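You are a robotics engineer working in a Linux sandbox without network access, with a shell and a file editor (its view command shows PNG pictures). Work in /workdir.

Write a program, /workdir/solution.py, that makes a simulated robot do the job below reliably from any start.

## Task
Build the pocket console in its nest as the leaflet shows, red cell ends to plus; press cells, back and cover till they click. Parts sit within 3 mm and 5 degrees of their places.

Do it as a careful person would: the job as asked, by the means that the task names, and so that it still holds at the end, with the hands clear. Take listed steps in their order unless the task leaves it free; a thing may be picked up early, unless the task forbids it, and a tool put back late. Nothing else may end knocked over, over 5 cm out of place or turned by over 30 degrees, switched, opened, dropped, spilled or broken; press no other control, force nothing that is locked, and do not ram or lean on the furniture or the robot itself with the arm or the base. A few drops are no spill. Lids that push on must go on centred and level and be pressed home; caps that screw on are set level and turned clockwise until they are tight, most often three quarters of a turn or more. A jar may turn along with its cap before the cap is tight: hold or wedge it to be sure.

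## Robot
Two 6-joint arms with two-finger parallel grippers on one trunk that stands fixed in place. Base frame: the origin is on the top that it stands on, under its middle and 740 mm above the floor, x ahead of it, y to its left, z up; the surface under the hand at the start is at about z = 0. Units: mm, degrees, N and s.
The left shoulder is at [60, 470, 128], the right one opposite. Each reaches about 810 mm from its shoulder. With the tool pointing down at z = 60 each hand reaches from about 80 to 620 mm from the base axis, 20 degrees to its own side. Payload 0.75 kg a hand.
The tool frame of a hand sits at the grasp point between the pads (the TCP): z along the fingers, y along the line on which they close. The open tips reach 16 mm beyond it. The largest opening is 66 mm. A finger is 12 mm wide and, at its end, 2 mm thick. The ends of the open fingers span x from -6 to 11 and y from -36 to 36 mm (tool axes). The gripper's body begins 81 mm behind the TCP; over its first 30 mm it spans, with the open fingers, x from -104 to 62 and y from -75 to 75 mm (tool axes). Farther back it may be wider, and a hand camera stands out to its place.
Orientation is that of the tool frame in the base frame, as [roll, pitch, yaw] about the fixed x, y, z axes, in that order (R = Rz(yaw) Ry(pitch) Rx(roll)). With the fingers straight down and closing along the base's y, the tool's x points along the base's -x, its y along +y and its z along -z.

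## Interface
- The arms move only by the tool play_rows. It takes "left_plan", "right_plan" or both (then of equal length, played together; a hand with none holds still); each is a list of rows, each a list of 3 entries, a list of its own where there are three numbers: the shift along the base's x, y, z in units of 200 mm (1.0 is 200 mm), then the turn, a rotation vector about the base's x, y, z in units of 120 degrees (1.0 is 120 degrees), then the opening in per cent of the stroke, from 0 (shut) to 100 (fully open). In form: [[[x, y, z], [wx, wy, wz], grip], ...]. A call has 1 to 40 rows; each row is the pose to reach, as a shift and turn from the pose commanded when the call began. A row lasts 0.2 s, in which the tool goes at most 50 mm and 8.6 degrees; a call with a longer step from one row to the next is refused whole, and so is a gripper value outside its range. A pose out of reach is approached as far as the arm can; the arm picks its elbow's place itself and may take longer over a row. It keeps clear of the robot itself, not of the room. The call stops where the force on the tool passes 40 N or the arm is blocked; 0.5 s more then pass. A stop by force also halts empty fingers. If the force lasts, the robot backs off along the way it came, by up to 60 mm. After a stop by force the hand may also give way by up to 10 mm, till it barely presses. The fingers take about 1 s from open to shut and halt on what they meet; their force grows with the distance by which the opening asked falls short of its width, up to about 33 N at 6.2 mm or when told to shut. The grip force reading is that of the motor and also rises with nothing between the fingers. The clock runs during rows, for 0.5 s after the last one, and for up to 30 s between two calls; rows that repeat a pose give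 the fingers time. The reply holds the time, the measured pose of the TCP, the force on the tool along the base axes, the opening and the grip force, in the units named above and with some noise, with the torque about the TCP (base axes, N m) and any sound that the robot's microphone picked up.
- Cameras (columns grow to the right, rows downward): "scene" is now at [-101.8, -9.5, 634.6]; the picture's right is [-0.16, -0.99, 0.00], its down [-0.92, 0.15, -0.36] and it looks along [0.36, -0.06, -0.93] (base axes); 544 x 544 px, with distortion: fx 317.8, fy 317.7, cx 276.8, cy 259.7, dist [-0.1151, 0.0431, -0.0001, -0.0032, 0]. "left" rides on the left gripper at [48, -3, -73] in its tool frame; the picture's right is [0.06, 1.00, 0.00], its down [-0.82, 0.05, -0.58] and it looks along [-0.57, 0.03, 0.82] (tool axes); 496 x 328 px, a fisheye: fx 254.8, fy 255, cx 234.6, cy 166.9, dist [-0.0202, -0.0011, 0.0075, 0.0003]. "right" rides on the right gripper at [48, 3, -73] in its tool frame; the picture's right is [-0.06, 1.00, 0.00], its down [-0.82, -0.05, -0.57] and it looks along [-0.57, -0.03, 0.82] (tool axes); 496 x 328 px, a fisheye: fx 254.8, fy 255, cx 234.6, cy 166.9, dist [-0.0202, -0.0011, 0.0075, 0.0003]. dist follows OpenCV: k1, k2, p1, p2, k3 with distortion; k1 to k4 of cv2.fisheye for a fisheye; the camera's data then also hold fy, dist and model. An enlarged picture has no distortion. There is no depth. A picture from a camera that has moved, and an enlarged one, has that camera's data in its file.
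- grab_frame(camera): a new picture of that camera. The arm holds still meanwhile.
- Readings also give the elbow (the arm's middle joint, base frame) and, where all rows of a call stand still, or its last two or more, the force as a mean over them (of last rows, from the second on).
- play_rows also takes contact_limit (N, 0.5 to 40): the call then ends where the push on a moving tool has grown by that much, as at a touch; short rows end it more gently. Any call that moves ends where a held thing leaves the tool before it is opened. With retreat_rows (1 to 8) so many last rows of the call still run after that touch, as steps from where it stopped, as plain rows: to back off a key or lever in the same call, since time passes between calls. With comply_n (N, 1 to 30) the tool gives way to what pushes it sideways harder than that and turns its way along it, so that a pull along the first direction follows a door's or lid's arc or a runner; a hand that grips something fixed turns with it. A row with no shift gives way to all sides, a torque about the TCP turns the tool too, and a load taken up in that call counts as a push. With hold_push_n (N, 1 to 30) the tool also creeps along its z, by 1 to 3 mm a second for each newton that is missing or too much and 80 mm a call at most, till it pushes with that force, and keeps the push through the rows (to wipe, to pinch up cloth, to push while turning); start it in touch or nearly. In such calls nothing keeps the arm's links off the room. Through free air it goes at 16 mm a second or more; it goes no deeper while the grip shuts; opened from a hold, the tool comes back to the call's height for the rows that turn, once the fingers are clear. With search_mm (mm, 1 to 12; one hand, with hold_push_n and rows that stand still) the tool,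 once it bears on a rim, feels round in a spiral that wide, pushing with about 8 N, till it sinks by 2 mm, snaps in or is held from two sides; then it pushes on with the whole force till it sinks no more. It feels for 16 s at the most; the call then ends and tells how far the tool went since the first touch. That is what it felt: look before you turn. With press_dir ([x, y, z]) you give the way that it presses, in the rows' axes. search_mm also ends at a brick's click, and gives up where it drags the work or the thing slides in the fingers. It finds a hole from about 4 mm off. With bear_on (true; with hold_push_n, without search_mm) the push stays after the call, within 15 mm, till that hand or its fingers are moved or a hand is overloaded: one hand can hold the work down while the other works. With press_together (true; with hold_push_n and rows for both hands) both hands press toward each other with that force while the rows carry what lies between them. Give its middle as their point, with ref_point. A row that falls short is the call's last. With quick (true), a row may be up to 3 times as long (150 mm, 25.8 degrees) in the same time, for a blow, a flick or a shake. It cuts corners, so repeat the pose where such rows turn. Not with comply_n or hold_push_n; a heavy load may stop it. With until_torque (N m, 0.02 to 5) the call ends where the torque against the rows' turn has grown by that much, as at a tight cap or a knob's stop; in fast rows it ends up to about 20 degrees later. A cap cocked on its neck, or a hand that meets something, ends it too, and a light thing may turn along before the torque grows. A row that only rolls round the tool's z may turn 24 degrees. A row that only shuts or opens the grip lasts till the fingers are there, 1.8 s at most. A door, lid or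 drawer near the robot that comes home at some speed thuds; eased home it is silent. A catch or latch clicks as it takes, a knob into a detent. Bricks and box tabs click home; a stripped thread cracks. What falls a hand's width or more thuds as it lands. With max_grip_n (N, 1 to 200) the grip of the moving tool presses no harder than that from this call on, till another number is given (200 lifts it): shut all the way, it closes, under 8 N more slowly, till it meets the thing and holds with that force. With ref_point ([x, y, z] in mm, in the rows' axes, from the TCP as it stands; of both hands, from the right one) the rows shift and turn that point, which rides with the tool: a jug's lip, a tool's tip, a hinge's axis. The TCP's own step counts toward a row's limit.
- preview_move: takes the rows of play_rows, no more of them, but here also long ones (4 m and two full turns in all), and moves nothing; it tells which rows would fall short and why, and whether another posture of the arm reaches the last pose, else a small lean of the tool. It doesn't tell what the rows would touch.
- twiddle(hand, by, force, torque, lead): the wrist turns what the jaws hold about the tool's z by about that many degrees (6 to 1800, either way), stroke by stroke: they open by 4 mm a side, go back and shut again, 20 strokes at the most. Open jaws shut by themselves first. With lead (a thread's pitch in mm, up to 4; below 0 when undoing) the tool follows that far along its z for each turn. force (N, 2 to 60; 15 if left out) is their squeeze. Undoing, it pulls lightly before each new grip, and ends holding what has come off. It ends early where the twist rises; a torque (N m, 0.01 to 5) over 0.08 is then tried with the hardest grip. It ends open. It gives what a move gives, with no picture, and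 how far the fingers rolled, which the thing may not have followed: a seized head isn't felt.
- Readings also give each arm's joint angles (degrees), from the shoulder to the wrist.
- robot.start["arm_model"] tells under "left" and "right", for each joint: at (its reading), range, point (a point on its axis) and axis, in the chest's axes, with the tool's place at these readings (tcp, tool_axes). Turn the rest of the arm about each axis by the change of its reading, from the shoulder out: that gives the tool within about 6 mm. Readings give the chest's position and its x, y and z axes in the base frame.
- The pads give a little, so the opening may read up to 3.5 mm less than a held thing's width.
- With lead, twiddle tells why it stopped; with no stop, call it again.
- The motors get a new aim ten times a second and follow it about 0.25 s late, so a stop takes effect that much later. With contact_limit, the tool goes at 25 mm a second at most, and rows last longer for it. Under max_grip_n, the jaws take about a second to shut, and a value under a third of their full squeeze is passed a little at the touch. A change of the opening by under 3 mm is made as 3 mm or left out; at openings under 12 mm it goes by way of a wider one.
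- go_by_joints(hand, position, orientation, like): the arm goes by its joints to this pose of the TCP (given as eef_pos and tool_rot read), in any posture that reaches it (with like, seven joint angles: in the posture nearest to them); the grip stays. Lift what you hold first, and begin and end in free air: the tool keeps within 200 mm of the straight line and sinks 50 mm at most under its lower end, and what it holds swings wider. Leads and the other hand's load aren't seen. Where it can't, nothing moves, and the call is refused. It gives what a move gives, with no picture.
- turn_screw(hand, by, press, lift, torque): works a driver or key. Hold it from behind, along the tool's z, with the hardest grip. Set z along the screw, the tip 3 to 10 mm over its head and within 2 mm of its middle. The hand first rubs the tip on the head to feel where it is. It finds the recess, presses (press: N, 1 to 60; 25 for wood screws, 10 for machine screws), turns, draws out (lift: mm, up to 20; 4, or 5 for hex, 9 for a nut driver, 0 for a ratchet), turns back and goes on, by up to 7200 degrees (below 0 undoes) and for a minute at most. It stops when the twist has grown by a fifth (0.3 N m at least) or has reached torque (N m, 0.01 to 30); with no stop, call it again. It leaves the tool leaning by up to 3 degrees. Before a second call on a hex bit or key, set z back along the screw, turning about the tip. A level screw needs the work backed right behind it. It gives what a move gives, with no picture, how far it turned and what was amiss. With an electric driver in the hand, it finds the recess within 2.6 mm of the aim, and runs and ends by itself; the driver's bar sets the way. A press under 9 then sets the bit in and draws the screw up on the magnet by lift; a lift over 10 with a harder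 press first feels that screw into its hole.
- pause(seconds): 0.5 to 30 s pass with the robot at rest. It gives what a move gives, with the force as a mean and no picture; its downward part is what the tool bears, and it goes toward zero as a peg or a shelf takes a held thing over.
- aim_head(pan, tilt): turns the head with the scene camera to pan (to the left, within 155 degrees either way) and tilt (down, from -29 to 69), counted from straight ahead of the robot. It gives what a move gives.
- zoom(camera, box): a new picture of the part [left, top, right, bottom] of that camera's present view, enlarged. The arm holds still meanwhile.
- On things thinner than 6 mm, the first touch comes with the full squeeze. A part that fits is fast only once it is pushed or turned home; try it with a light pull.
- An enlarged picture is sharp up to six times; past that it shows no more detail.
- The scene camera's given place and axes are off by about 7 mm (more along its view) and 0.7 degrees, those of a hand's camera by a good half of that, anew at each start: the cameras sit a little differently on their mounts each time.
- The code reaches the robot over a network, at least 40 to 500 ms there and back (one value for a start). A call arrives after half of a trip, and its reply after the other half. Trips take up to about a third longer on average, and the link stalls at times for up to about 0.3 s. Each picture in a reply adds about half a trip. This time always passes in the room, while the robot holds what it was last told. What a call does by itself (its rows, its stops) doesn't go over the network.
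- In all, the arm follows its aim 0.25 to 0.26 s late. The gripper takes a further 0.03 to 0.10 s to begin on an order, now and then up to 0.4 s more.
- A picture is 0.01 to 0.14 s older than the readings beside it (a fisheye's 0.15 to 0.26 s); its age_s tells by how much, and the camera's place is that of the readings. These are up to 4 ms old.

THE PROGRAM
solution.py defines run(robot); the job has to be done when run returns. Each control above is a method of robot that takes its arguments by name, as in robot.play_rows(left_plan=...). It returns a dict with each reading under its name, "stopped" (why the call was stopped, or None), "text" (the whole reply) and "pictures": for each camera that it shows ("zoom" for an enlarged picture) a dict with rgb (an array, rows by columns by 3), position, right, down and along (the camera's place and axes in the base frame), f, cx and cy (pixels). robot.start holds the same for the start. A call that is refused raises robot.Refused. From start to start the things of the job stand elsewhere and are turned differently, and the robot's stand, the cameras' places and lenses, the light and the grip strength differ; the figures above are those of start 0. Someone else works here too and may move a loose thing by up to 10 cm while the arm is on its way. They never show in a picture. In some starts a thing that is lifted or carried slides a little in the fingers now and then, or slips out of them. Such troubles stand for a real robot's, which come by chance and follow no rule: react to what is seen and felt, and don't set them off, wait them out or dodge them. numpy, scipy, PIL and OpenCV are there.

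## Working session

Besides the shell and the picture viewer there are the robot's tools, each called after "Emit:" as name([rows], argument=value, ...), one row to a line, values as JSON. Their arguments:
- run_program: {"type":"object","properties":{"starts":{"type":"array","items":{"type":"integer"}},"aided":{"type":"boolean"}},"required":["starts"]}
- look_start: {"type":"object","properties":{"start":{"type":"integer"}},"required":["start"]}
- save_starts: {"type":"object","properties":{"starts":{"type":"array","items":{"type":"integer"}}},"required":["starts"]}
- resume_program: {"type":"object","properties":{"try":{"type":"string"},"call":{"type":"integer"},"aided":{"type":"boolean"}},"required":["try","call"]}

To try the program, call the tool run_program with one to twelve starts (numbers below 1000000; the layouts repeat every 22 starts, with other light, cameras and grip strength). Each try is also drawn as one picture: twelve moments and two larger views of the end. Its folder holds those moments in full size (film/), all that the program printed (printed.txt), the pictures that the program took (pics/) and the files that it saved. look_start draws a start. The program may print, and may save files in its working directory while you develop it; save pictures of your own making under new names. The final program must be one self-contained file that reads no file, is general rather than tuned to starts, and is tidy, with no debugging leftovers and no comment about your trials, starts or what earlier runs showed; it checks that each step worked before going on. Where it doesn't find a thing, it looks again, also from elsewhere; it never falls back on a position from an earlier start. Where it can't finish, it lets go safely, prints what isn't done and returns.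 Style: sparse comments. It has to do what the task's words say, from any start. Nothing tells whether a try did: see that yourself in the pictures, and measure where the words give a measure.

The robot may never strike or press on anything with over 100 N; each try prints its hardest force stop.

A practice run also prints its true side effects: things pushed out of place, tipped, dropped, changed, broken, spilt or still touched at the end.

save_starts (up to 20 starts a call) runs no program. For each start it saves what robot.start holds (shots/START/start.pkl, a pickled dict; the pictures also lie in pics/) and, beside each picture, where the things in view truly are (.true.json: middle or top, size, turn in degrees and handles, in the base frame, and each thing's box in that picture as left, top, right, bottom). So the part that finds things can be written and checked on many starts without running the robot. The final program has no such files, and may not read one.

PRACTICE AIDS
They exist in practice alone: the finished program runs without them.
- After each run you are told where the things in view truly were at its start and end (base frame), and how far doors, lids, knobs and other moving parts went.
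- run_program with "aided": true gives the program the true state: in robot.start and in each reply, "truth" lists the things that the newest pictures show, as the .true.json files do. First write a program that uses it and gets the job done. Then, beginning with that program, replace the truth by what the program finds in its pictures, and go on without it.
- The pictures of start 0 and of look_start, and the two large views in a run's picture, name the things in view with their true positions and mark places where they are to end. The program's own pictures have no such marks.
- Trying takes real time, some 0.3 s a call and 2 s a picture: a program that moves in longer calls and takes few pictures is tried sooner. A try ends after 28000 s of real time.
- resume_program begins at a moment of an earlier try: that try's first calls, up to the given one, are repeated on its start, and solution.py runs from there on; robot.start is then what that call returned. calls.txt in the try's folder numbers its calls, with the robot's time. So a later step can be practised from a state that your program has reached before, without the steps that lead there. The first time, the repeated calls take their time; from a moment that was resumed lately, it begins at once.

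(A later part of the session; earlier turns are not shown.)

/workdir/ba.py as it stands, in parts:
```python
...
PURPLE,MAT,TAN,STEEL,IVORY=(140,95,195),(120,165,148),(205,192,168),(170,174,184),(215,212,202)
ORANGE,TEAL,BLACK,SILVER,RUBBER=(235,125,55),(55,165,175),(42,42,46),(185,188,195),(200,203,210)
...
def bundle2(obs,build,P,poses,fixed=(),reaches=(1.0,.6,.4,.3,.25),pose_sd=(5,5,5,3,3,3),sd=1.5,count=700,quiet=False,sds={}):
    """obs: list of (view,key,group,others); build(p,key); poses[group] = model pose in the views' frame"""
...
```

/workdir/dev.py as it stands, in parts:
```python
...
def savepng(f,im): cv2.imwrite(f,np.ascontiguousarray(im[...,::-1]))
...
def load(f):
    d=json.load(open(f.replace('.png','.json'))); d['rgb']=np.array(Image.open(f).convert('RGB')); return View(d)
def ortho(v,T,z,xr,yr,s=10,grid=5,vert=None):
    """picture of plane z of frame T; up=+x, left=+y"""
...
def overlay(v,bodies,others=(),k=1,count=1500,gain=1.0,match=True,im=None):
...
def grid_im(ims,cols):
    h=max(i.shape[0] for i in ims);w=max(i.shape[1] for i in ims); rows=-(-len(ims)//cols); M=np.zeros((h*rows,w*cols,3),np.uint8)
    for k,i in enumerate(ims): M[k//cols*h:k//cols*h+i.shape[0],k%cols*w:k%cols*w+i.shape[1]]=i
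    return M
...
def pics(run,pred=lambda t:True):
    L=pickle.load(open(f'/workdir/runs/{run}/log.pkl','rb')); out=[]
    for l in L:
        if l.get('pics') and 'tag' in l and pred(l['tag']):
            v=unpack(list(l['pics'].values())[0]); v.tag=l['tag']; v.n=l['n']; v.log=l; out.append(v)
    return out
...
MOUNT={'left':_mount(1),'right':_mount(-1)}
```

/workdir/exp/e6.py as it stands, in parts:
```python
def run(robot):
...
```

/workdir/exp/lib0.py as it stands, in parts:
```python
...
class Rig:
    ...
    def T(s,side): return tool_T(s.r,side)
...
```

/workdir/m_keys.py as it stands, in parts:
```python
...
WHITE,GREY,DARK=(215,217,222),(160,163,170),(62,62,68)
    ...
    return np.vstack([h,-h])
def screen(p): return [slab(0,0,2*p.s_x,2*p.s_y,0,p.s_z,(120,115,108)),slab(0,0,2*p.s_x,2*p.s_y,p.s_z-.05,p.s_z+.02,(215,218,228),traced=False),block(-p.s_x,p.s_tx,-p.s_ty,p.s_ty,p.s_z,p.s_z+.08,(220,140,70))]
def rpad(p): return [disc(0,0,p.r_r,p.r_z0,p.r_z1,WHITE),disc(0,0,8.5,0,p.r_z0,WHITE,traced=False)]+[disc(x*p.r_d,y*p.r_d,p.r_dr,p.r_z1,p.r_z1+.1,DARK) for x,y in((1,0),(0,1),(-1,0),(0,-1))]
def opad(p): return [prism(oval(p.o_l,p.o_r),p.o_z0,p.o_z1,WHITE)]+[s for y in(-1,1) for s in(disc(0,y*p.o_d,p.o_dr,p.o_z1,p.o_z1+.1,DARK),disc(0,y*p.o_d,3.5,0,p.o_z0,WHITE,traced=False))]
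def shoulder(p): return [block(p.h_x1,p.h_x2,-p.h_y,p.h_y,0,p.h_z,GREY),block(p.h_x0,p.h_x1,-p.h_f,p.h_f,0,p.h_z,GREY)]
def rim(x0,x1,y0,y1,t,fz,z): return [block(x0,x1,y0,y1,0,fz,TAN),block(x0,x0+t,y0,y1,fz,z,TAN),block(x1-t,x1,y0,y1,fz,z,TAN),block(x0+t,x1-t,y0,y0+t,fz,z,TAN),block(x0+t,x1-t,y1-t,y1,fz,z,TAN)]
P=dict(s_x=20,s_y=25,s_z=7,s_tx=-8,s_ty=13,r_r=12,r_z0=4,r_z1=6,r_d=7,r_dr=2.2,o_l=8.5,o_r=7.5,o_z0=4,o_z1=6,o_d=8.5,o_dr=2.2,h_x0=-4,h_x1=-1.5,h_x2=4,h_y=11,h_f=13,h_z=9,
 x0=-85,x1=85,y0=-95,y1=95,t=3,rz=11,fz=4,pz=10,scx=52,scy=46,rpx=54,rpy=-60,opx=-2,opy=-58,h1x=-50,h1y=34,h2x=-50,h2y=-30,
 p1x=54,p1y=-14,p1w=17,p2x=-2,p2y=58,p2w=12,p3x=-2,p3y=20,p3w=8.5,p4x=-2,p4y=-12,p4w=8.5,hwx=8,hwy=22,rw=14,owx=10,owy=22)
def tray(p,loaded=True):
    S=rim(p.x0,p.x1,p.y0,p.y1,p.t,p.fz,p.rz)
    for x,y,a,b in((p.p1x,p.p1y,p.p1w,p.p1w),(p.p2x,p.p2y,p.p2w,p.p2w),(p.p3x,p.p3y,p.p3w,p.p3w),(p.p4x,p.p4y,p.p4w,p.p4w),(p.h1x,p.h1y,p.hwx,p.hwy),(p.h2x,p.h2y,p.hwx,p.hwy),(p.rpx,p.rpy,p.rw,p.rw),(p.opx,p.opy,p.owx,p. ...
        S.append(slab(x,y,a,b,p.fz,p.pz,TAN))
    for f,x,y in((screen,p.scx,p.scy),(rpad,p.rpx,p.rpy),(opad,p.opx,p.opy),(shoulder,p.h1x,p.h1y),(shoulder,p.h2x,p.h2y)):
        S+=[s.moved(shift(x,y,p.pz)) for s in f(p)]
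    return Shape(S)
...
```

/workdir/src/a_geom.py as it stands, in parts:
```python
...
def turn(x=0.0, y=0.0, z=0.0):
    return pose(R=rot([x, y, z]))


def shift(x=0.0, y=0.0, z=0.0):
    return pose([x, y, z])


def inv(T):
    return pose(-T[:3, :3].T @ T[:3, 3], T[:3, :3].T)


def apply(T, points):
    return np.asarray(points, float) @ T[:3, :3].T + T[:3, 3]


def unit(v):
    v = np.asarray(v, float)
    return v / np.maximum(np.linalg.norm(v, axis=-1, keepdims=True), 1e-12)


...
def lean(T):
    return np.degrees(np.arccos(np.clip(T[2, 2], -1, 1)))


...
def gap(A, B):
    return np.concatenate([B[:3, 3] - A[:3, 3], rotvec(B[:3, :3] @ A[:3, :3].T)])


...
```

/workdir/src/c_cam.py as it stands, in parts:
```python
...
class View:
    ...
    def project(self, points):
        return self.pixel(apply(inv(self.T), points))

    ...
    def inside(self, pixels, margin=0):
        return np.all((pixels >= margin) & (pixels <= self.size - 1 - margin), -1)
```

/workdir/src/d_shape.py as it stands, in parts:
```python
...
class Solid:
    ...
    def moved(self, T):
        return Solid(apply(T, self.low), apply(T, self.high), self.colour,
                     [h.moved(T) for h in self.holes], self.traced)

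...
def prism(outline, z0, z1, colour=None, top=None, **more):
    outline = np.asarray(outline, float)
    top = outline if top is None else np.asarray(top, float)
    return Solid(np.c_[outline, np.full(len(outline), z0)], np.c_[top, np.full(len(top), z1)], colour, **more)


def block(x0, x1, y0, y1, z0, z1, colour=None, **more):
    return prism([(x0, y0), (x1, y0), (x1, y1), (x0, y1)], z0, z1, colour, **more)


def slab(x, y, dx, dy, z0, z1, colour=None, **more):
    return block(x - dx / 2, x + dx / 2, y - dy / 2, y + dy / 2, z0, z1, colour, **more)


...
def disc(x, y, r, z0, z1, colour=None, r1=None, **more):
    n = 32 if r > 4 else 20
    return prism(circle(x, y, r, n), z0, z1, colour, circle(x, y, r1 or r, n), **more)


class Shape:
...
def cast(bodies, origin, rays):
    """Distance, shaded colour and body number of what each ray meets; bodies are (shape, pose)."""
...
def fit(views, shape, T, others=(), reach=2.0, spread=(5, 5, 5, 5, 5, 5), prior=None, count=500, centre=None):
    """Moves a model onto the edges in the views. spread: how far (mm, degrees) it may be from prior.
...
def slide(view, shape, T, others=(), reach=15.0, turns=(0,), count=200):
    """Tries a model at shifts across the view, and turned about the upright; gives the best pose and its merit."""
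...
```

```bash
cd /workdir && cat >> ba.py <<'EOF'
from functools import lru_cache
@lru_cache(maxsize=200)
def jaws(w):
    S=[]
    for s in(-1,1):
        f=lambda x0,x1,y0,y1:np.array([(x0,s*(w/2+y0)),(x1,s*(w/2+y0)),(x1,s*(w/2+y1)),(x0,s*(w/2+y1))])
        mid=f(-19.3,13.1,3.95,19.5)
        S+=[prism(mid,-40,0,(48,48,50),f(-5.04,5.04,-.13,1.45)),prism(f(-27,18,6.2,24),-62,-40,(48,48,50),mid,traced=False),prism(f(10,27,6,24),-68,-54,(48,48,50),f(10,25,5.5,23),traced=False)]
    sh=Shape(S); keep=sh.edges[:,:2,2].max(1)>-39; sh.edges=sh.edges[keep]; sh.hollow=sh.hollow[keep]
    return sh
TIP=shift(2.54,0,16)
import copy
@lru_cache(maxsize=20)
def hand_cam(run,side):
    V=[copy.copy(v) for v in pics(run,lambda t:t[0]==side and t[2]=='wide')[:5]]
    for v in V: v.T=inv(TIP)@MOUNT[side]
    best=max((fit(V,jaws(66),shift(x,0,z),reach=4,spread=(5,5,5,.5,.5,.5),prior=np.eye(4)) for x in(-3,3) for z in(-4,4)),key=lambda F:F.score)
    print(run,side,'fingers',round(best.score,2),gap(np.eye(4),best.T)); return inv(best.T)@V[0].T
def groups(run,side,tag):
    """lists of views taken from one pose, the wide one first"""
    out=[]
    for v in pics(run,lambda t:t[0]==side and t[1]==tag):
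        if v.tag[2]=='wide': out.append([v])
        else: v.T=out[-1][0].T; out[-1].append(v)
        v.jaws=(jaws(66),v.T@inv(hand_cam(run,side)))
    return out
def search(v,sh,T,others,reach=35,turns=(-6,-3,0,3,6)):
    best=None
    for k in(-12,0,12):
        T1=shift(*(k*unit(v.T[:3,3]-T[:3,3])))@T
        T1,m=slide(v,sh,T1,others,reach,turns); F=fit([v],sh,T1,others,reach=6,spread=(15,15,15,5,5,5)); F=fit([v],sh,F.T,others,reach=3,spread=(15,15,15,5,5,5))
        if best is None or F.score>best.score: best=F
    return best
EOF
cat > m_keys2.py <<'EOF'
from m_keys import *
P.update(x0=-87,x1=87,p1w=21,p2w=15,p3w=10,p4w=10,p3y=22,p4y=-11,p2y=56,t=2.5)
sh=tray(NS(**P)); obs=[];poses={}; ims=[]
for run in('010_start17','010_start7'):
    for gr in groups(run,'right','keys'):
        v=gr[0]; F=search(v,sh,shift(140,-265,0),G+[v.jaws]); print(run,v.n,round(F.score,2),gap(shift(140,-265,0),F.T))
        poses[run,v.n]=F.T; ims.append(overlay(v,[(sh,F.T)],G+[v.jaws],count=400))
pickle.dump(poses,open('kp.pkl','wb'))
savepng('v/a.png',cv2.resize(grid_im(ims,4),None,fx=.8,fy=.8,interpolation=cv2.INTER_AREA))
EOF
rm -f v/a.png; python3 m_keys2.py
```

```text
010_start17 right fingers 0.96 [1.32 2.09 0.04 0.16 0.54 0.27]
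010_start17 4 0.73 [ 2.25 -3.74 -2.83 -0.77 -2.58 -0.93]
010_start17 14 0.66 [-0.39 -5.1   0.1  -1.6  -3.07 -1.56]
010_start17 24 0.67 [ 6.68 -1.12 -2.14 -0.07 -1.16 -1.47]
010_start17 33 0.62 [ 2.51 -0.32  1.67  0.86 -1.01 -1.49]
010_start17 42 0.69 [ 1.51 -3.36  0.22  0.01 -1.05 -0.66]
010_start17 52 0.65 [ 4.92 -2.17 -5.31 -0.94 -1.71 -1.88]
010_start17 61 0.67 [-1.44 -2.01 -2.92 -0.99  1.36 -1.34]
010_start17 70 0.72 [-0.57 -3.44 -2.69 -1.25  0.68 -1.32]
010_start7 right fingers 0.95 [-1.99 -0.55 -1.57  0.11  0.39 -0.13]
010_start7 4 0.66 [ 13.14 -19.79  -2.26  -3.58  -3.12   1.84]
010_start7 12 0.56 [ 14.32 -18.89   2.42  -0.6   -0.73   1.38]
010_start7 22 0.56 [23.35 -5.06  9.39 -1.53 -5.28  0.11]
010_start7 30 0.59 [18.5  -8.04 13.55 -1.13 -3.91  0.63]
010_start7 40 0.69 [ 15.96 -15.96   5.29  -2.67  -2.9    1.76]
010_start7 50 0.66 [19.65 -9.96 -2.87 -3.7  -3.24 -0.14]
010_start7 60 0.61 [ -1.42 -10.27  -2.98  -3.52   1.37   1.68]
010_start7 69 0.67 [  0.52 -13.92   0.81  -3.73   0.79   1.5 ]
```

View /workdir/v/a.png

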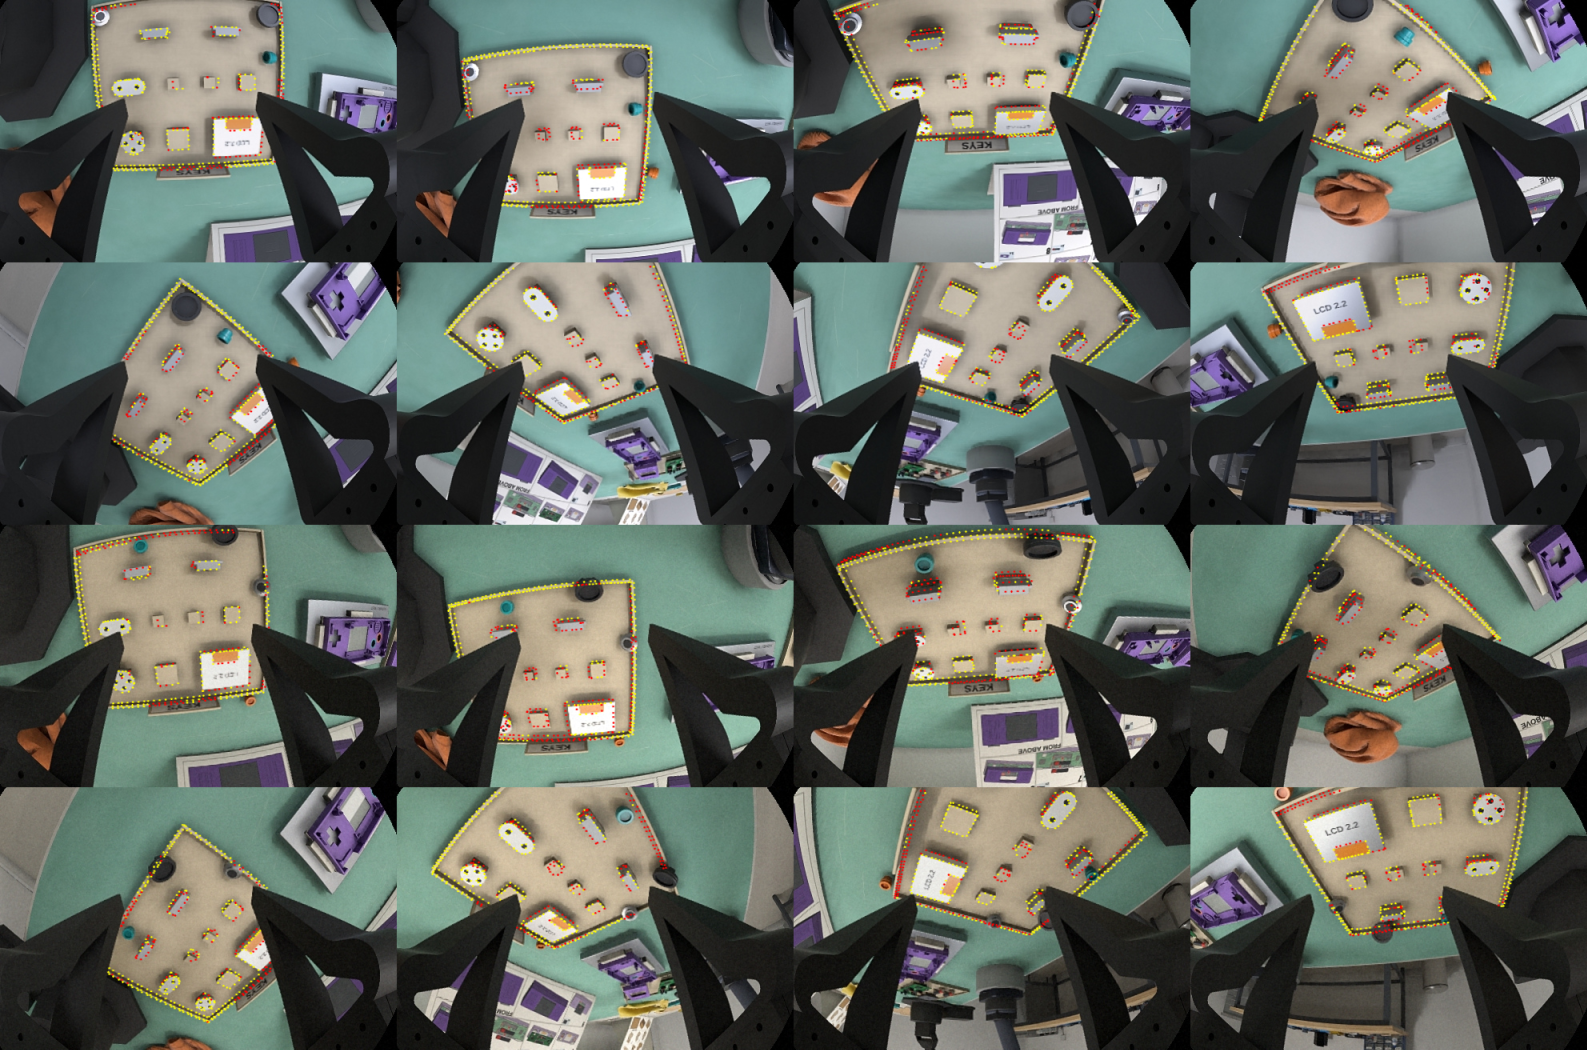

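```bash
cd /workdir && cat > m_keys3.py <<'EOF'
from m_keys import *
P.update(x0=-87,x1=87,p1w=21,p2w=15,p3w=10,p4w=10,p3y=22,p4y=-11,p2y=56,t=2.5)
poses=pickle.load(open('kp.pkl','rb')); obs=[]
for run in('010_start17','010_start7'):
    for gr in groups(run,'right','keys'):
        obs+=[(v,0,(run,gr[0].n),G+[v.jaws]) for v in gr]
W=[o for o in obs if o[0].tag[2]=='wide']
B=lambda p,k:tray(p)
fx=['scx','scy','fz','s_y','s_x','h1x','rpy']
P,poses=bundle2(W,B,P,poses,fixed=fx,reaches=(3,3,2,2,1.5),count=1200,quiet=True,sd=2)
P,poses=bundle2(obs,B,P,poses,fixed=fx,reaches=(1.5,1.2,1,.7,.5,.4,.3),count=300,sd=2)
pickle.dump((P,poses),open('keys.pkl','wb')); sh=tray(NS(**P))
sel=[o for o in obs if o[2][0]=='010_start17' and o[0].n in(8,37,56,64,36,55,35,54,34,53,45,72)]
savepng('v/a.png',cv2.resize(grid_im([overlay(o[0],[(sh,poses[o[2]])],o[3],count=300,gain=1.2) for o in sel],4),None,fx=.8,fy=.8,interpolation=cv2.INTER_AREA))
EOF
rm -f v/a.png; time python3 m_keys3.py
```

```text
010_start17 right fingers 0.96 [1.32 2.09 0.04 0.16 0.54 0.27]
010_start7 right fingers 0.95 [-1.99 -0.55 -1.57  0.11  0.39 -0.13]
inliers 0.73 strong 0.86
s_z=7.25, s_tx=-8.57, s_ty=13.12, r_r=12.57, r_z0=5.69, r_z1=5.73, r_d=7.49, r_dr=1.83, o_l=8.41, o_r=7.34, o_z0=6.13, o_z1=6.23, o_d=8.48, o_dr=2.18, h_x0=-3.79, h_x1=-1.16, h_x2=3.95, h_y=10.60, h_f=12.91, h_z=9.40, x0=-89.14, x1=90.16, y0=-94.60, y1=94.82, t=2.64, rz=9.89, pz=9.98, rpx=54.25, opx=-1.59, opy=-57.87, h1y=33.93, h2x=-50.01, h2y=-29.89, p1x=54.38, p1y=-13.96, p1w=21.68, p2x=-1.58, p2y=56.00, p2w=15.65, p3x=-1.57, p3y=18.10, p3w=10.62, p4x=-1.53, p4y=-10.39(±0.08), p4w=10.61, hwx=9.81, hwy=21.87, rw=18.01, owx=9.93, owy=25.74
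real	0m19.624s
user	0m23.355s
sys	0m1.236s
```

View /workdir/v/a.png

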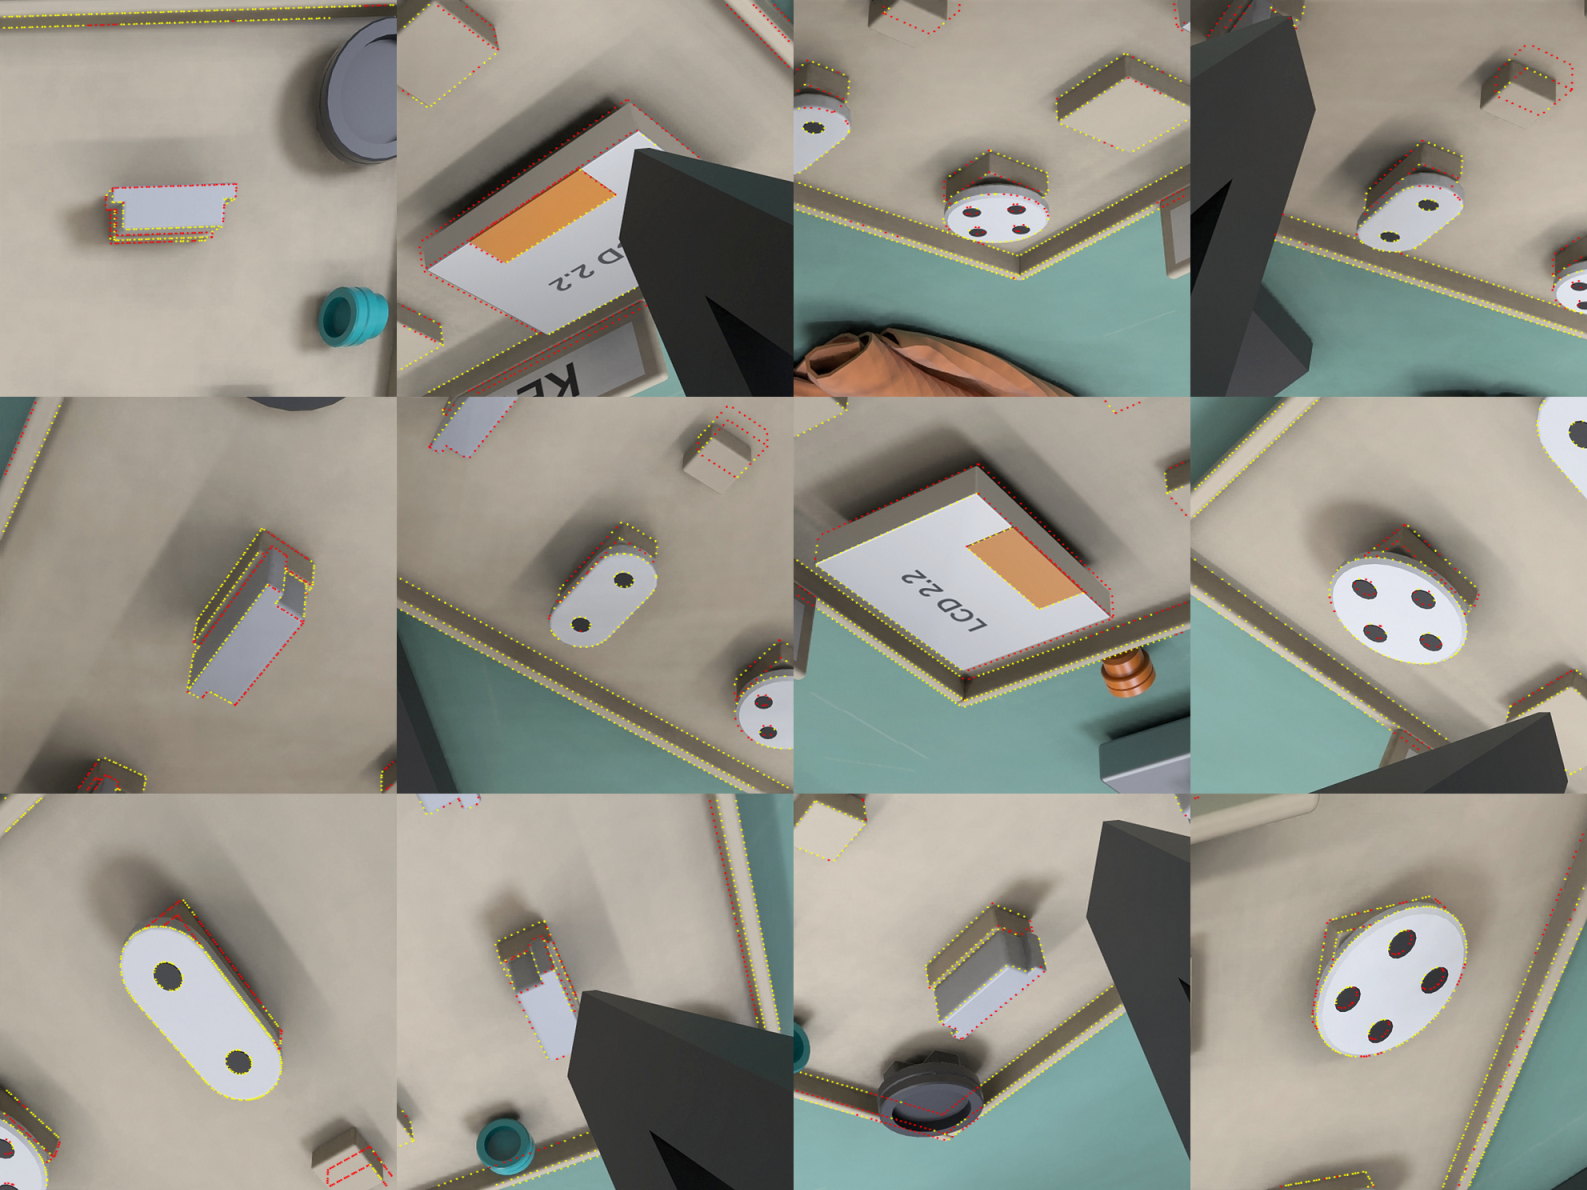

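```bash
cd /workdir && python3 - <<'EOF'
import re
s=open('m_keys.py').read()
s=s.replace("def rpad(p): return [disc(0,0,p.r_r,p.r_z0,p.r_z1,WHITE),","def rpad(p): return [disc(0,0,p.r_r,p.r_z0,p.r_z1-.6,WHITE),disc(0,0,p.r_r,p.r_z1-.6,p.r_z1,WHITE,r1=p.r_r-.6),")
s=s.replace("p.r_dr,p.r_z1,p.r_z1+.1,DARK","p.r_dr,p.r_z1,p.r_z1+.2,DARK").replace("p.o_dr,p.o_z1,p.o_z1+.1,DARK","p.o_dr,p.o_z1,p.o_z1+.2,DARK")
s=s.replace("[slab(0,0,2*p.s_x,2*p.s_y,0,p.s_z,(120,115,108))","[slab(0,0,2*p.s_x,2*p.s_y,p.s_z0,p.s_z,(120,115,108))").replace("P=dict(s_x=20,","P=dict(s_z0=.5,s_x=20,")
open('m_keys.py','w').write(s)
s=open('m_keys3.py').read()
s=s.replace("poses=pickle.load(open('kp.pkl','rb')); obs=[]","Q,poses=pickle.load(open('keys.pkl','rb')); obs=[]; P.update(Q); P.update(r_r=12,r_z0=4,r_z1=6,r_dr=2.1,r_d=7.2,o_z0=4,o_z1=6,s_x=19.8,s_y=24.8,s_z=7,p4y=-14,p3y=18,h1y=34,h2y=-30,h1x=-50,rpx=54.4,x0=-89.8)")
s=s.replace("fx=['scx','scy','fz','s_y','s_x','h1x','rpy']","fx=['fz','h1x','h2x','h1y','h2y','rpy']").replace("P,poses=bundle2(W,B,P,poses,fixed=fx,reaches=(3,3,2,2,1.5),count=1200,quiet=True,sd=2)\n","").replace("reaches=(1.5,1.2,1,.7,.5,.4,.3)","reaches=(.8,.7,.6,.5,.5,.4,.3,.3,.25)")
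open('m_keys3.py','w').write(s)
EOF
rm -f v/a.png; python3 m_keys3.py | tail -2
cat > m_loose.py <<'EOF'
from m_keys import *
PL=dict(k_r0=4.3,k_c=.8,k_r=5,k_z=5.5,k_R=6.5,k_h=11,k_i=4.4,k_d=8,k_g=8.3,
 c_l=10.5,c_w=3.5,c_z=5.5,c_R=12.5,c_h=11,c_i=9.8,c_d=8,c_z0=0,
 p_r=9,p_z=2.5,p_r1=6.5,p_z1=4.5,p_m=5.5,p_h=8,p_b=4)
def keycap(p,c): return [disc(0,0,p.k_r0,0,p.k_c,c,r1=p.k_r),disc(0,0,p.k_r,p.k_c,p.k_z,c),disc(0,0,p.k_R,p.k_z,p.k_h,c,holes=[disc(0,0,p.k_i,p.k_d,p.k_h)])]
def cross(p): return [slab(0,0,2*p.c_l,2*p.c_w,p.c_z0,p.c_z,DARK),slab(0,0,2*p.c_w,2*p.c_l,p.c_z0,p.c_z,DARK),disc(0,0,p.c_R,p.c_z,p.c_h,DARK,holes=[disc(0,0,p.c_i,p.c_d,p.c_h)])]
def speaker(p): return [disc(0,0,p.p_r,0,p.p_z,None),disc(0,0,p.p_r,p.p_z,p.p_z1,None,r1=p.p_r1),disc(0,0,p.p_m,p.p_z1,p.p_h,None),disc(0,0,p.p_b,p.p_h,p.p_h+.1,DARK)]
def build(p,k): return Shape({'o':lambda:keycap(p,ORANGE),'t':lambda:keycap(p,(30,140,145)),'c':lambda:cross(p),'s':lambda:speaker(p)}[k]())
NAMES={'o':'round orange keycap','t':'round teal keycap','c':'cross keycap','s':'small speaker'}
def sphere(n):
    i=np.arange(n)+.5; z=1-2*i/n; a=i*2.39996; return np.c_[np.sqrt(1-z*z)*np.cos(a),np.sqrt(1-z*z)*np.sin(a),z]
if __name__=='__main__':
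    P,poses=pickle.load(open('keys.pkl','rb')); TR=tray(NS(**P)); obs=[]; po={}
    for run in('010_start17','010_start7'):
        V=[]
        for gr in groups(run,'right','keys'):
            M=shift(140,-265,0)@inv(poses[run,gr[0].n])
            for v in gr: v.T=M@v.T; v.oth=G+[(TR,shift(140,-265,0)),(v.jaws[0],M@v.jaws[1])]; V.append(v)
        truth={t['name']:t for t in json.load(open(glob.glob(f'shots/{run[9:]}/pics/*scene.true.json')[0]))['things']}
        for k,n in NAMES.items():
            t=truth[n]; c=np.array(t['centre']); sh=build(NS(**PL),k); h=(sh.corners[:,2].max())/2
            W=[v for v in V if v.tag[2]==n and v.inside(v.project(c),30) and cast([v.oth[2]],v.T[:3,3],unit(c-v.T[:3,3])[None])[2][0]<0]
            best=None
            for az in(range(0,360,30) if t['tilt'] else [0]):
              for yaw in((0,22,45,67) if k=='c' else (0,)):
                T=shift(*c)@turn(z=az)@turn(y=t['tilt'])@turn(z=yaw)@shift(z=-h)
                F=fit(W[:3],sh,T,lambda v:v.oth,reach=1.5,spread=(1,1,1,10,10,10),count=100)
                if best is None or F.score>best.score: best=F
            best=fit(W,sh,best.T,lambda v:v.oth,reach=1,spread=(1,1,1,10,10,10))
            print(run,n,len(W),round(best.score,2),apply(best.T,[0,0,h])-c,lean(best.T),t['tilt']); po[run,k]=best.T; obs+=[(v,k,(run,k),v.oth) for v in W]
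    PL,po=bundle2(obs,build,PL,po,fixed=['k_h','c_h','p_h','k_g'],reaches=(1,1,.8,.6,.5,.4,.3,.3),count=300,sd=1)
    pickle.dump((PL,po),open('loose.pkl','wb'))
    ims=[]
    for k in 'otcs':
        sel=[o for o in obs if o[1]==k]; sel=[sel[i] for i in np.linspace(0,len(sel)-1,6).astype(int)]
        for o in sel:
            im=overlay(o[0],[(build(NS(**PL),k),po[o[2]])],o[3],count=150,gain=1.3); c=o[0].project(apply(po[o[2]],[0,0,5])); r=75 if k in 'ot' else 125
            ims.append(cv2.resize(cv2.getRectSubPix(im,(2*r,2*r),tuple(map(float,c))),(260,260),interpolation=cv2.INTER_CUBIC))
    savepng('v/b.png',grid_im(ims,6))
EOF
rm -f v/b.png; time python3 m_loose.py
```

```text
inliers 0.76 strong 0.87
s_z0=0.12, s_x=19.72, s_y=24.75, s_z=7.19, s_tx=-8.82, s_ty=13.13, r_r=12.57, r_z0=3.54, r_z1=6.31, r_d=7.49, r_dr=2.16, o_l=8.42, o_r=7.35, o_z0=3.13, o_z1=6.25, o_d=8.49, o_dr=2.16, h_x0=-3.78, h_x1=-1.14, h_x2=3.98, h_y=10.58, h_f=12.91, h_z=9.41, x0=-89.20, x1=90.39, y0=-94.74, y1=94.96, t=2.65, rz=9.90, pz=9.97, scx=52.52, scy=46.02, rpx=54.49, opx=-1.49, opy=-57.97, p1x=54.57, p1y=-13.95, p1w=21.73, p2x=-1.48, p2y=56.08, p2w=15.69, p3x=-1.46, p3y=18.09, p3w=10.64, p4x=-1.42, p4y=-14.46, p4w=10.63, hwx=9.83, hwy=21.94, rw=17.97, owx=9.96, owy=25.82
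010_start17 right fingers 0.96 [1.32 2.09 0.04 0.16 0.54 0.27]
010_start17 round orange keycap 6 0.51 [ 0.14 -0.36 -0.08] 73.26590228587864 71
010_start17 round teal keycap 8 0.42 [ 0.5   0.38 -0.12] 71.90428339471637 71
010_start17 cross keycap 5 0.5 [ 0.58 -0.02 -0.43] 1.175021066559782 0
010_start17 small speaker 4 0.62 [0.65 0.68 1.77] 23.739146393419475 24
010_start7 right fingers 0.95 [-1.99 -0.55 -1.57  0.11  0.39 -0.13]
010_start7 round orange keycap 6 0.67 [ 0.5   0.01 -0.45] 0.48153266686976 0
010_start7 round teal keycap 5 0.64 [ 0.53  0.16 -0.44] 0.43604535174654785 0
010_start7 cross keycap 6 0.55 [ 0.18 -0.1   0.  ] 41.848581007992316 42
010_start7 small speaker 8 0.57 [ 0.46 -0.66  1.28] 32.23276505883233 32
inliers 0.73 strong 0.88
k_r0=3.70, k_c=0.97, k_r=4.83, k_z=5.20, k_R=6.32, k_i=4.34, k_d=6.78, c_l=10.50, c_w=3.38(±0.08), c_z=5.69, c_R=12.52, c_i=9.55, c_d=8.08, c_z0=-0.35(±0.09), p_r=8.98, p_z=3.28, p_r1=5.96, p_z1=7.23, p_m=5.95, p_b=4.00(±0.50)
real	0m10.329s
user	0m11.121s
sys	0m0.313s
```

View /workdir/v/b.png

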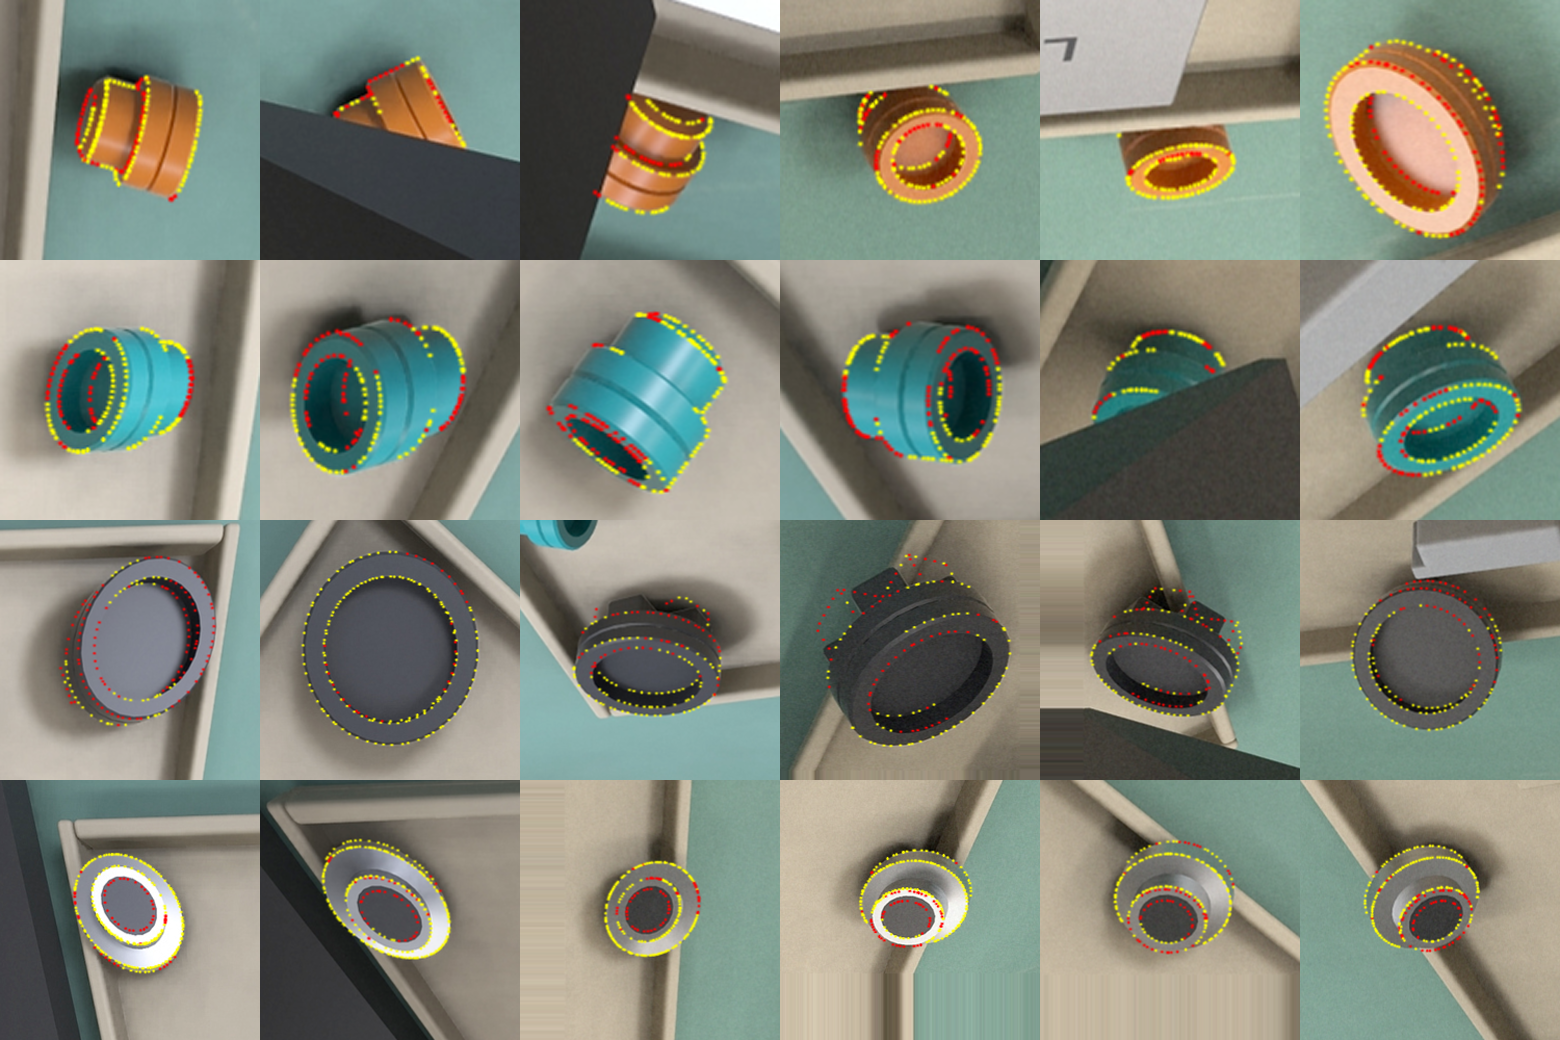

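```bash
cd /workdir && cat > m_board.py <<'EOF'
from m_keys import rim,G
from ba import *
GREEN,RED,CELL,SLATE,HOLD=(35,115,62),(205,55,55),(62,64,75),(92,96,110),(52,53,60)
P=dict(b_x=24,b_y=67,b_z=1.6,h_x=11.5,h_w=6.5,h_y0=23,h_y1=25,h_z=11,h_f=5,h_fz=2.6,c_y0=16,c_y1=21.5,c_x0=5.2,c_x1=6.6,c_z=9,
 ax=19.5,ay=30,bx=-19.5,by=-32,hr=1.9,q1x=1,q1y=-47,q1w=13,q2x=0,q2y=42,q2a=15,q2b=8,ux=-19,uy=-46,ua=9,ub=9,uz=5,cpx1=2,cpx2=13,cpy=57,cpr=3,cpz=9,
 k_x=29,k_y=72,k_z=17,k_wx=21,k_wy=26,k_t=1.8,v_x=23.5,v_y=28.5,v_z0=4.5,v_z=7,e_r=5.1,e_y0=-21,e_y1=22,e_red=-10,
 x0=-120,x1=120,y0=-90,y1=90,t=2.65,rz=9.9,fz=4,bdx=2,bdy=0,bdz=14,kx=76,ky=0,vx=-72,vy=45,vz=12,e1x=-56,e2x=-87,ey=-46.5,ez=14)
def board(p):
    S=[slab(0,0,2*p.b_x,2*p.b_y,0,p.b_z,GREEN,holes=[disc(p.ax,p.ay,p.hr,-1,p.b_z),disc(p.bx,p.by,p.hr,-1,p.b_z)])]
    for a in(-1,1):
        x=a*p.h_x
        S+=[slab(x,0,2*p.h_f,2*p.h_y0,p.b_z,p.h_fz,HOLD)]
        for b in(-1,1):
            S+=[block(x-p.h_w,x+p.h_w,b*p.h_y0,b*p.h_y1,p.b_z,p.h_z,HOLD)]+[block(x+c*p.c_x0,x+c*p.c_x1,b*p.c_y0,b*p.c_y1,p.b_z,p.c_z,HOLD) for c in(-1,1)]
        S.append(block(x-p.h_w-.05,x+p.h_w+.05,-p.h_y0+.05,-p.h_y1-.05,p.h_z-.8,p.h_z+.1,RED))
    S+=[slab(p.q1x,p.q1y,p.q1w,p.q1w,p.b_z,p.b_z+1.5,HOLD),slab(p.q2x,p.q2y,p.q2a,p.q2b,p.b_z,p.b_z+2,HOLD),slab(p.ux,p.uy,p.ua,p.ub,p.b_z,p.uz,None)]
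    S+=[disc(x,p.cpy,p.cpr,p.b_z,p.cpz,(25,35,70)) for x in(p.cpx1,p.cpx2)]
    return S
def back(p): return [slab(0,0,2*p.k_x,2*p.k_y,0,p.k_z,PURPLE,holes=[slab(0,0,2*p.k_wx,2*p.k_wy,p.k_z-p.k_t-.1,p.k_z),slab(0,0,2*p.k_x-3.6,2*p.k_y-3.6,-1,p.k_z-p.k_t,traced=False)])]
def cover(p): return [slab(0,0,2*p.v_x,2*p.v_y,p.v_z0,p.v_z,SLATE)]
def cell(p): return [s.moved(turn(x=-90)) for s in(disc(0,0,p.e_r,p.e_y0,p.e_red,RED),disc(0,0,p.e_r,p.e_red,p.e_y1,CELL))]
def tray(p,key=0):
    S=rim(p.x0,p.x1,p.y0,p.y1,p.t,p.fz,p.rz)
    for f,T in((board,shift(p.bdx,p.bdy,p.bdz)),(back,shift(p.kx,p.ky,4)),(cover,shift(p.vx,p.vy,p.vz)),(cell,shift(p.e1x,p.ey,p.ez)),(cell,shift(p.e2x,p.ey,p.ez))):
        if f is back and key==1: continue
        S+=[s.moved(T) for s in f(p)]
    return Shape(S)
if __name__=='__main__':
    sh=tray(NS(**P)); T0=shift(132,199,0)@turn(z=-10); ims=[]
    gr=groups('010_start17','left','board')
    for g in (gr[1],gr[4]):
        v=g[0]; F=search(v,sh,T0,G+[v.jaws]); print(F.score,gap(T0,F.T)); ims.append(overlay(v,[(sh,F.T)],G+[v.jaws],k=1.5))
    savepng('v/a.png',grid_im([np.vstack(ims),ortho(v,F.T,10,(-130,130),(-105,105),s=3.6,grid=10)],2))
EOF
rm -f v/a.png; python3 m_board.py
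```

```text
010_start17 left fingers 0.97 [ 3.77 -2.51 -7.35 -0.02  0.42  0.83]
0.4741116431695717 [11.18 18.92  9.96  2.42 -0.77  0.58]
0.5155257189658703 [14.57 16.34  3.14  3.63 -0.38  1.09]
```

View /workdir/v/a.png

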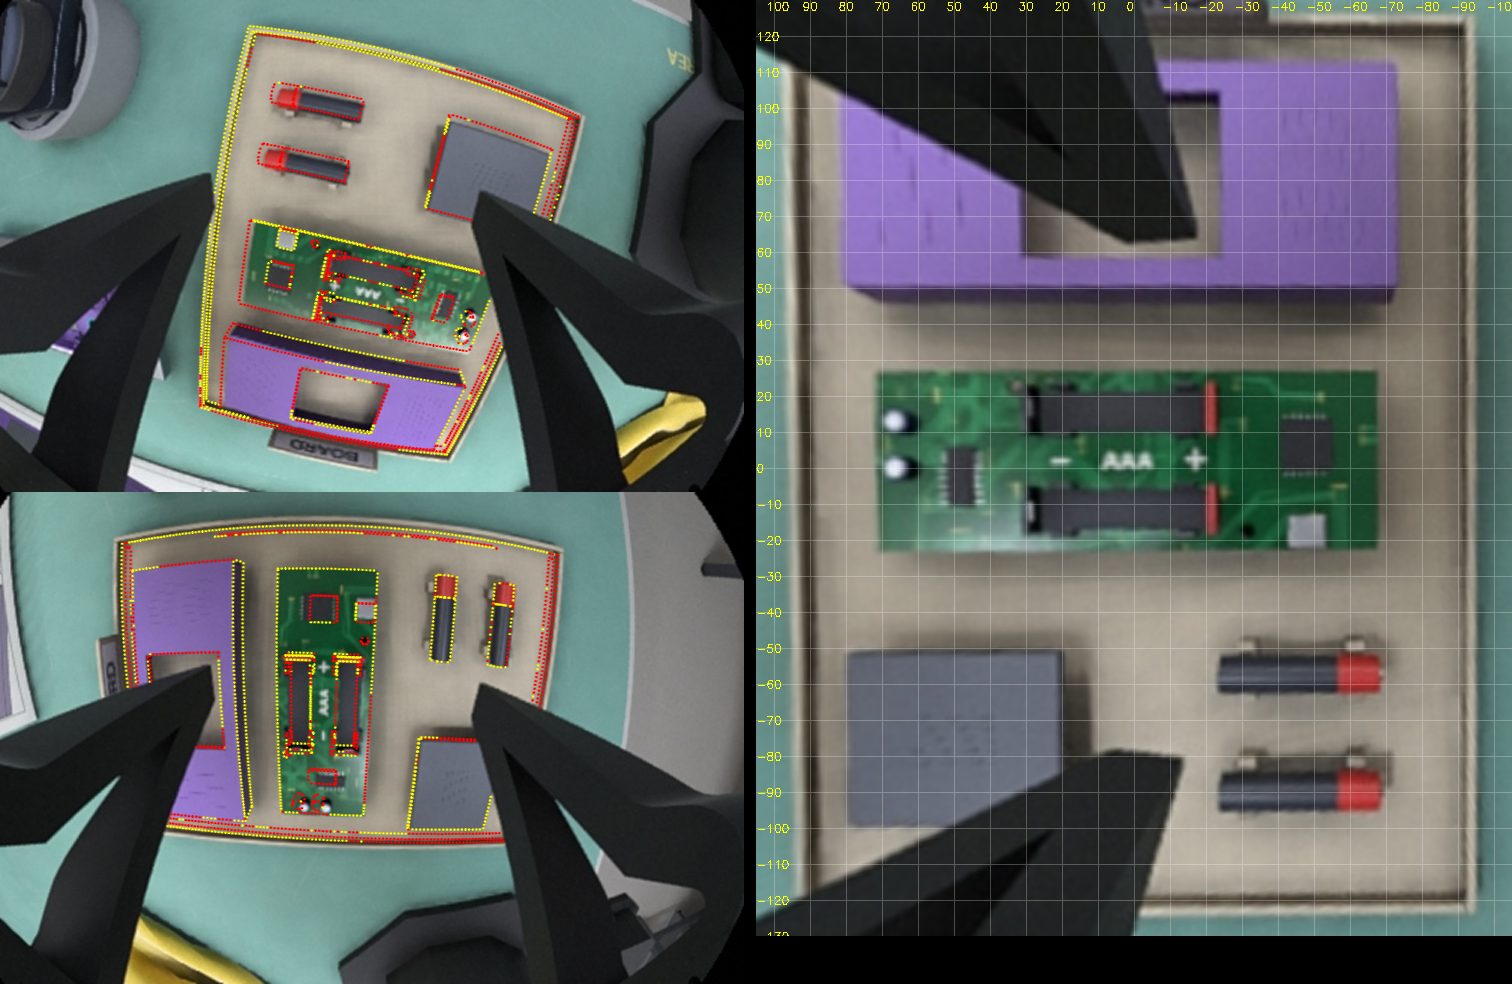

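```bash
cd /workdir && cat > m_board2.py <<'EOF'
from m_board import *
P.update(x0=-124.7,x1=124.7,y0=-94.8,y1=94.8,q2x=-4,q2y=44,cpx1=-2,cpx2=10,cpy=60,q1x=4,q1y=-48,q1w=13,ax=19.5,ay=30,bx=-19.5,by=-32,h_x=12.5,vy=46,ey=-46)
obs=[];poses={}
for run,key in(('010_start17',0),):
    truth={t['name']:t for t in json.load(open(glob.glob(f'shots/{run[9:]}/pics/*scene.true.json')[0]))['things']}
    b=truth['console main board']; T0=shift(*b['centre'][:2],0)@turn(z=b['yaw']+90)@shift(-2,0,0); sh=tray(NS(**P),key)
    for gr in groups(run,'left','board'):
        v=gr[0]; F=search(v,sh,shift(12,15,5)@T0,G+[v.jaws]); print(run,v.n,round(F.score,2),gap(T0,F.T))
        poses[run,v.n]=F.T; obs+=[(u,key,(run,v.n),G+[v.jaws]) for u in gr]
fx=['fz','b_x','b_y','bdx','bdy','k_t','t','rz']
P,poses=bundle2([o for o in obs if o[0].tag[2]=='wide'],tray,P,poses,fixed=fx,reaches=(2,2,1.5),count=1500,sd=1.5,quiet=True)
P,poses=bundle2(obs,tray,P,poses,fixed=fx,reaches=(1.5,1.2,1,.8,.6,.5,.4,.3,.3),count=500,sd=2)
pickle.dump((P,poses),open('board.pkl','wb')); sh=tray(NS(**P))
sel=[o for o in obs if o[0].n in(113,114,143,152,163,173,116,166,178,148,149,139)]
savepng('v/a.png',cv2.resize(grid_im([overlay(o[0],[(sh,poses[o[2]])],o[3],count=400,gain=1.3) for o in sel],4),None,fx=.8,fy=.8,interpolation=cv2.INTER_AREA))
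EOF
rm -f v/a.png; python3 m_board2.py
```

```text
010_start17 left fingers 0.97 [ 3.77 -2.51 -7.35 -0.02  0.42  0.83]
010_start17 112 0.77 [10.05 20.54  3.7   5.28 -1.36  0.75]
010_start17 121 0.78 [13.88 19.85  5.21  5.15 -2.27  0.64]
010_start17 131 0.75 [17.4   0.99 14.09  0.22 -4.16  1.76]
010_start17 141 0.78 [20.16  5.67 12.87  2.92 -4.61  1.47]
010_start17 151 0.75 [14.39 15.87  4.06  3.92 -1.36  1.23]
010_start17 161 0.69 [11.9  17.27 -2.85  3.21 -1.81  1.5 ]
010_start17 171 0.69 [-4.88 22.07 -2.01  4.61  2.22 -0.88]
inliers 0.75 strong 0.89
b_z=1.52, h_x=12.98, h_w=6.47, h_y0=22.63, h_y1=24.68, h_z=10.61, h_f=5.51, h_fz=2.32, c_y0=13.05, c_y1=22.56, c_x0=5.80, c_x1=7.08, c_z=7.54, ax=19.48, ay=30.09, bx=-19.07, by=-32.06, hr=2.03, q1x=4.00, q1y=-47.93, q1w=14.05, q2x=-4.04, q2y=44.00, q2a=15.91, q2b=7.67, ux=-18.86, uy=-47.95, ua=8.06, ub=9.28, uz=5.18, cpx1=-1.99, cpx2=9.98, cpy=58.01, cpr=3.17, cpz=8.07, k_x=28.89, k_y=71.86, k_z=16.61, k_wx=21.52, k_wy=26.03, v_x=23.16, v_y=28.06, v_z0=3.70(±0.58), v_z=7.21(±0.58), e_r=4.97, e_y0=-21.02(±0.50), e_y1=21.76(±0.50), e_red=-9.92(±0.50), x0=-124.59, x1=124.67, y0=-94.77, y1=94.61, bdz=14.40, kx=76.04, ky=-0.00, vx=-71.96, vy=45.94, vz=11.41(±0.58), e1x=-55.95, e2x=-87.86, ey=-46.17(±0.50), ez=14.80
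```

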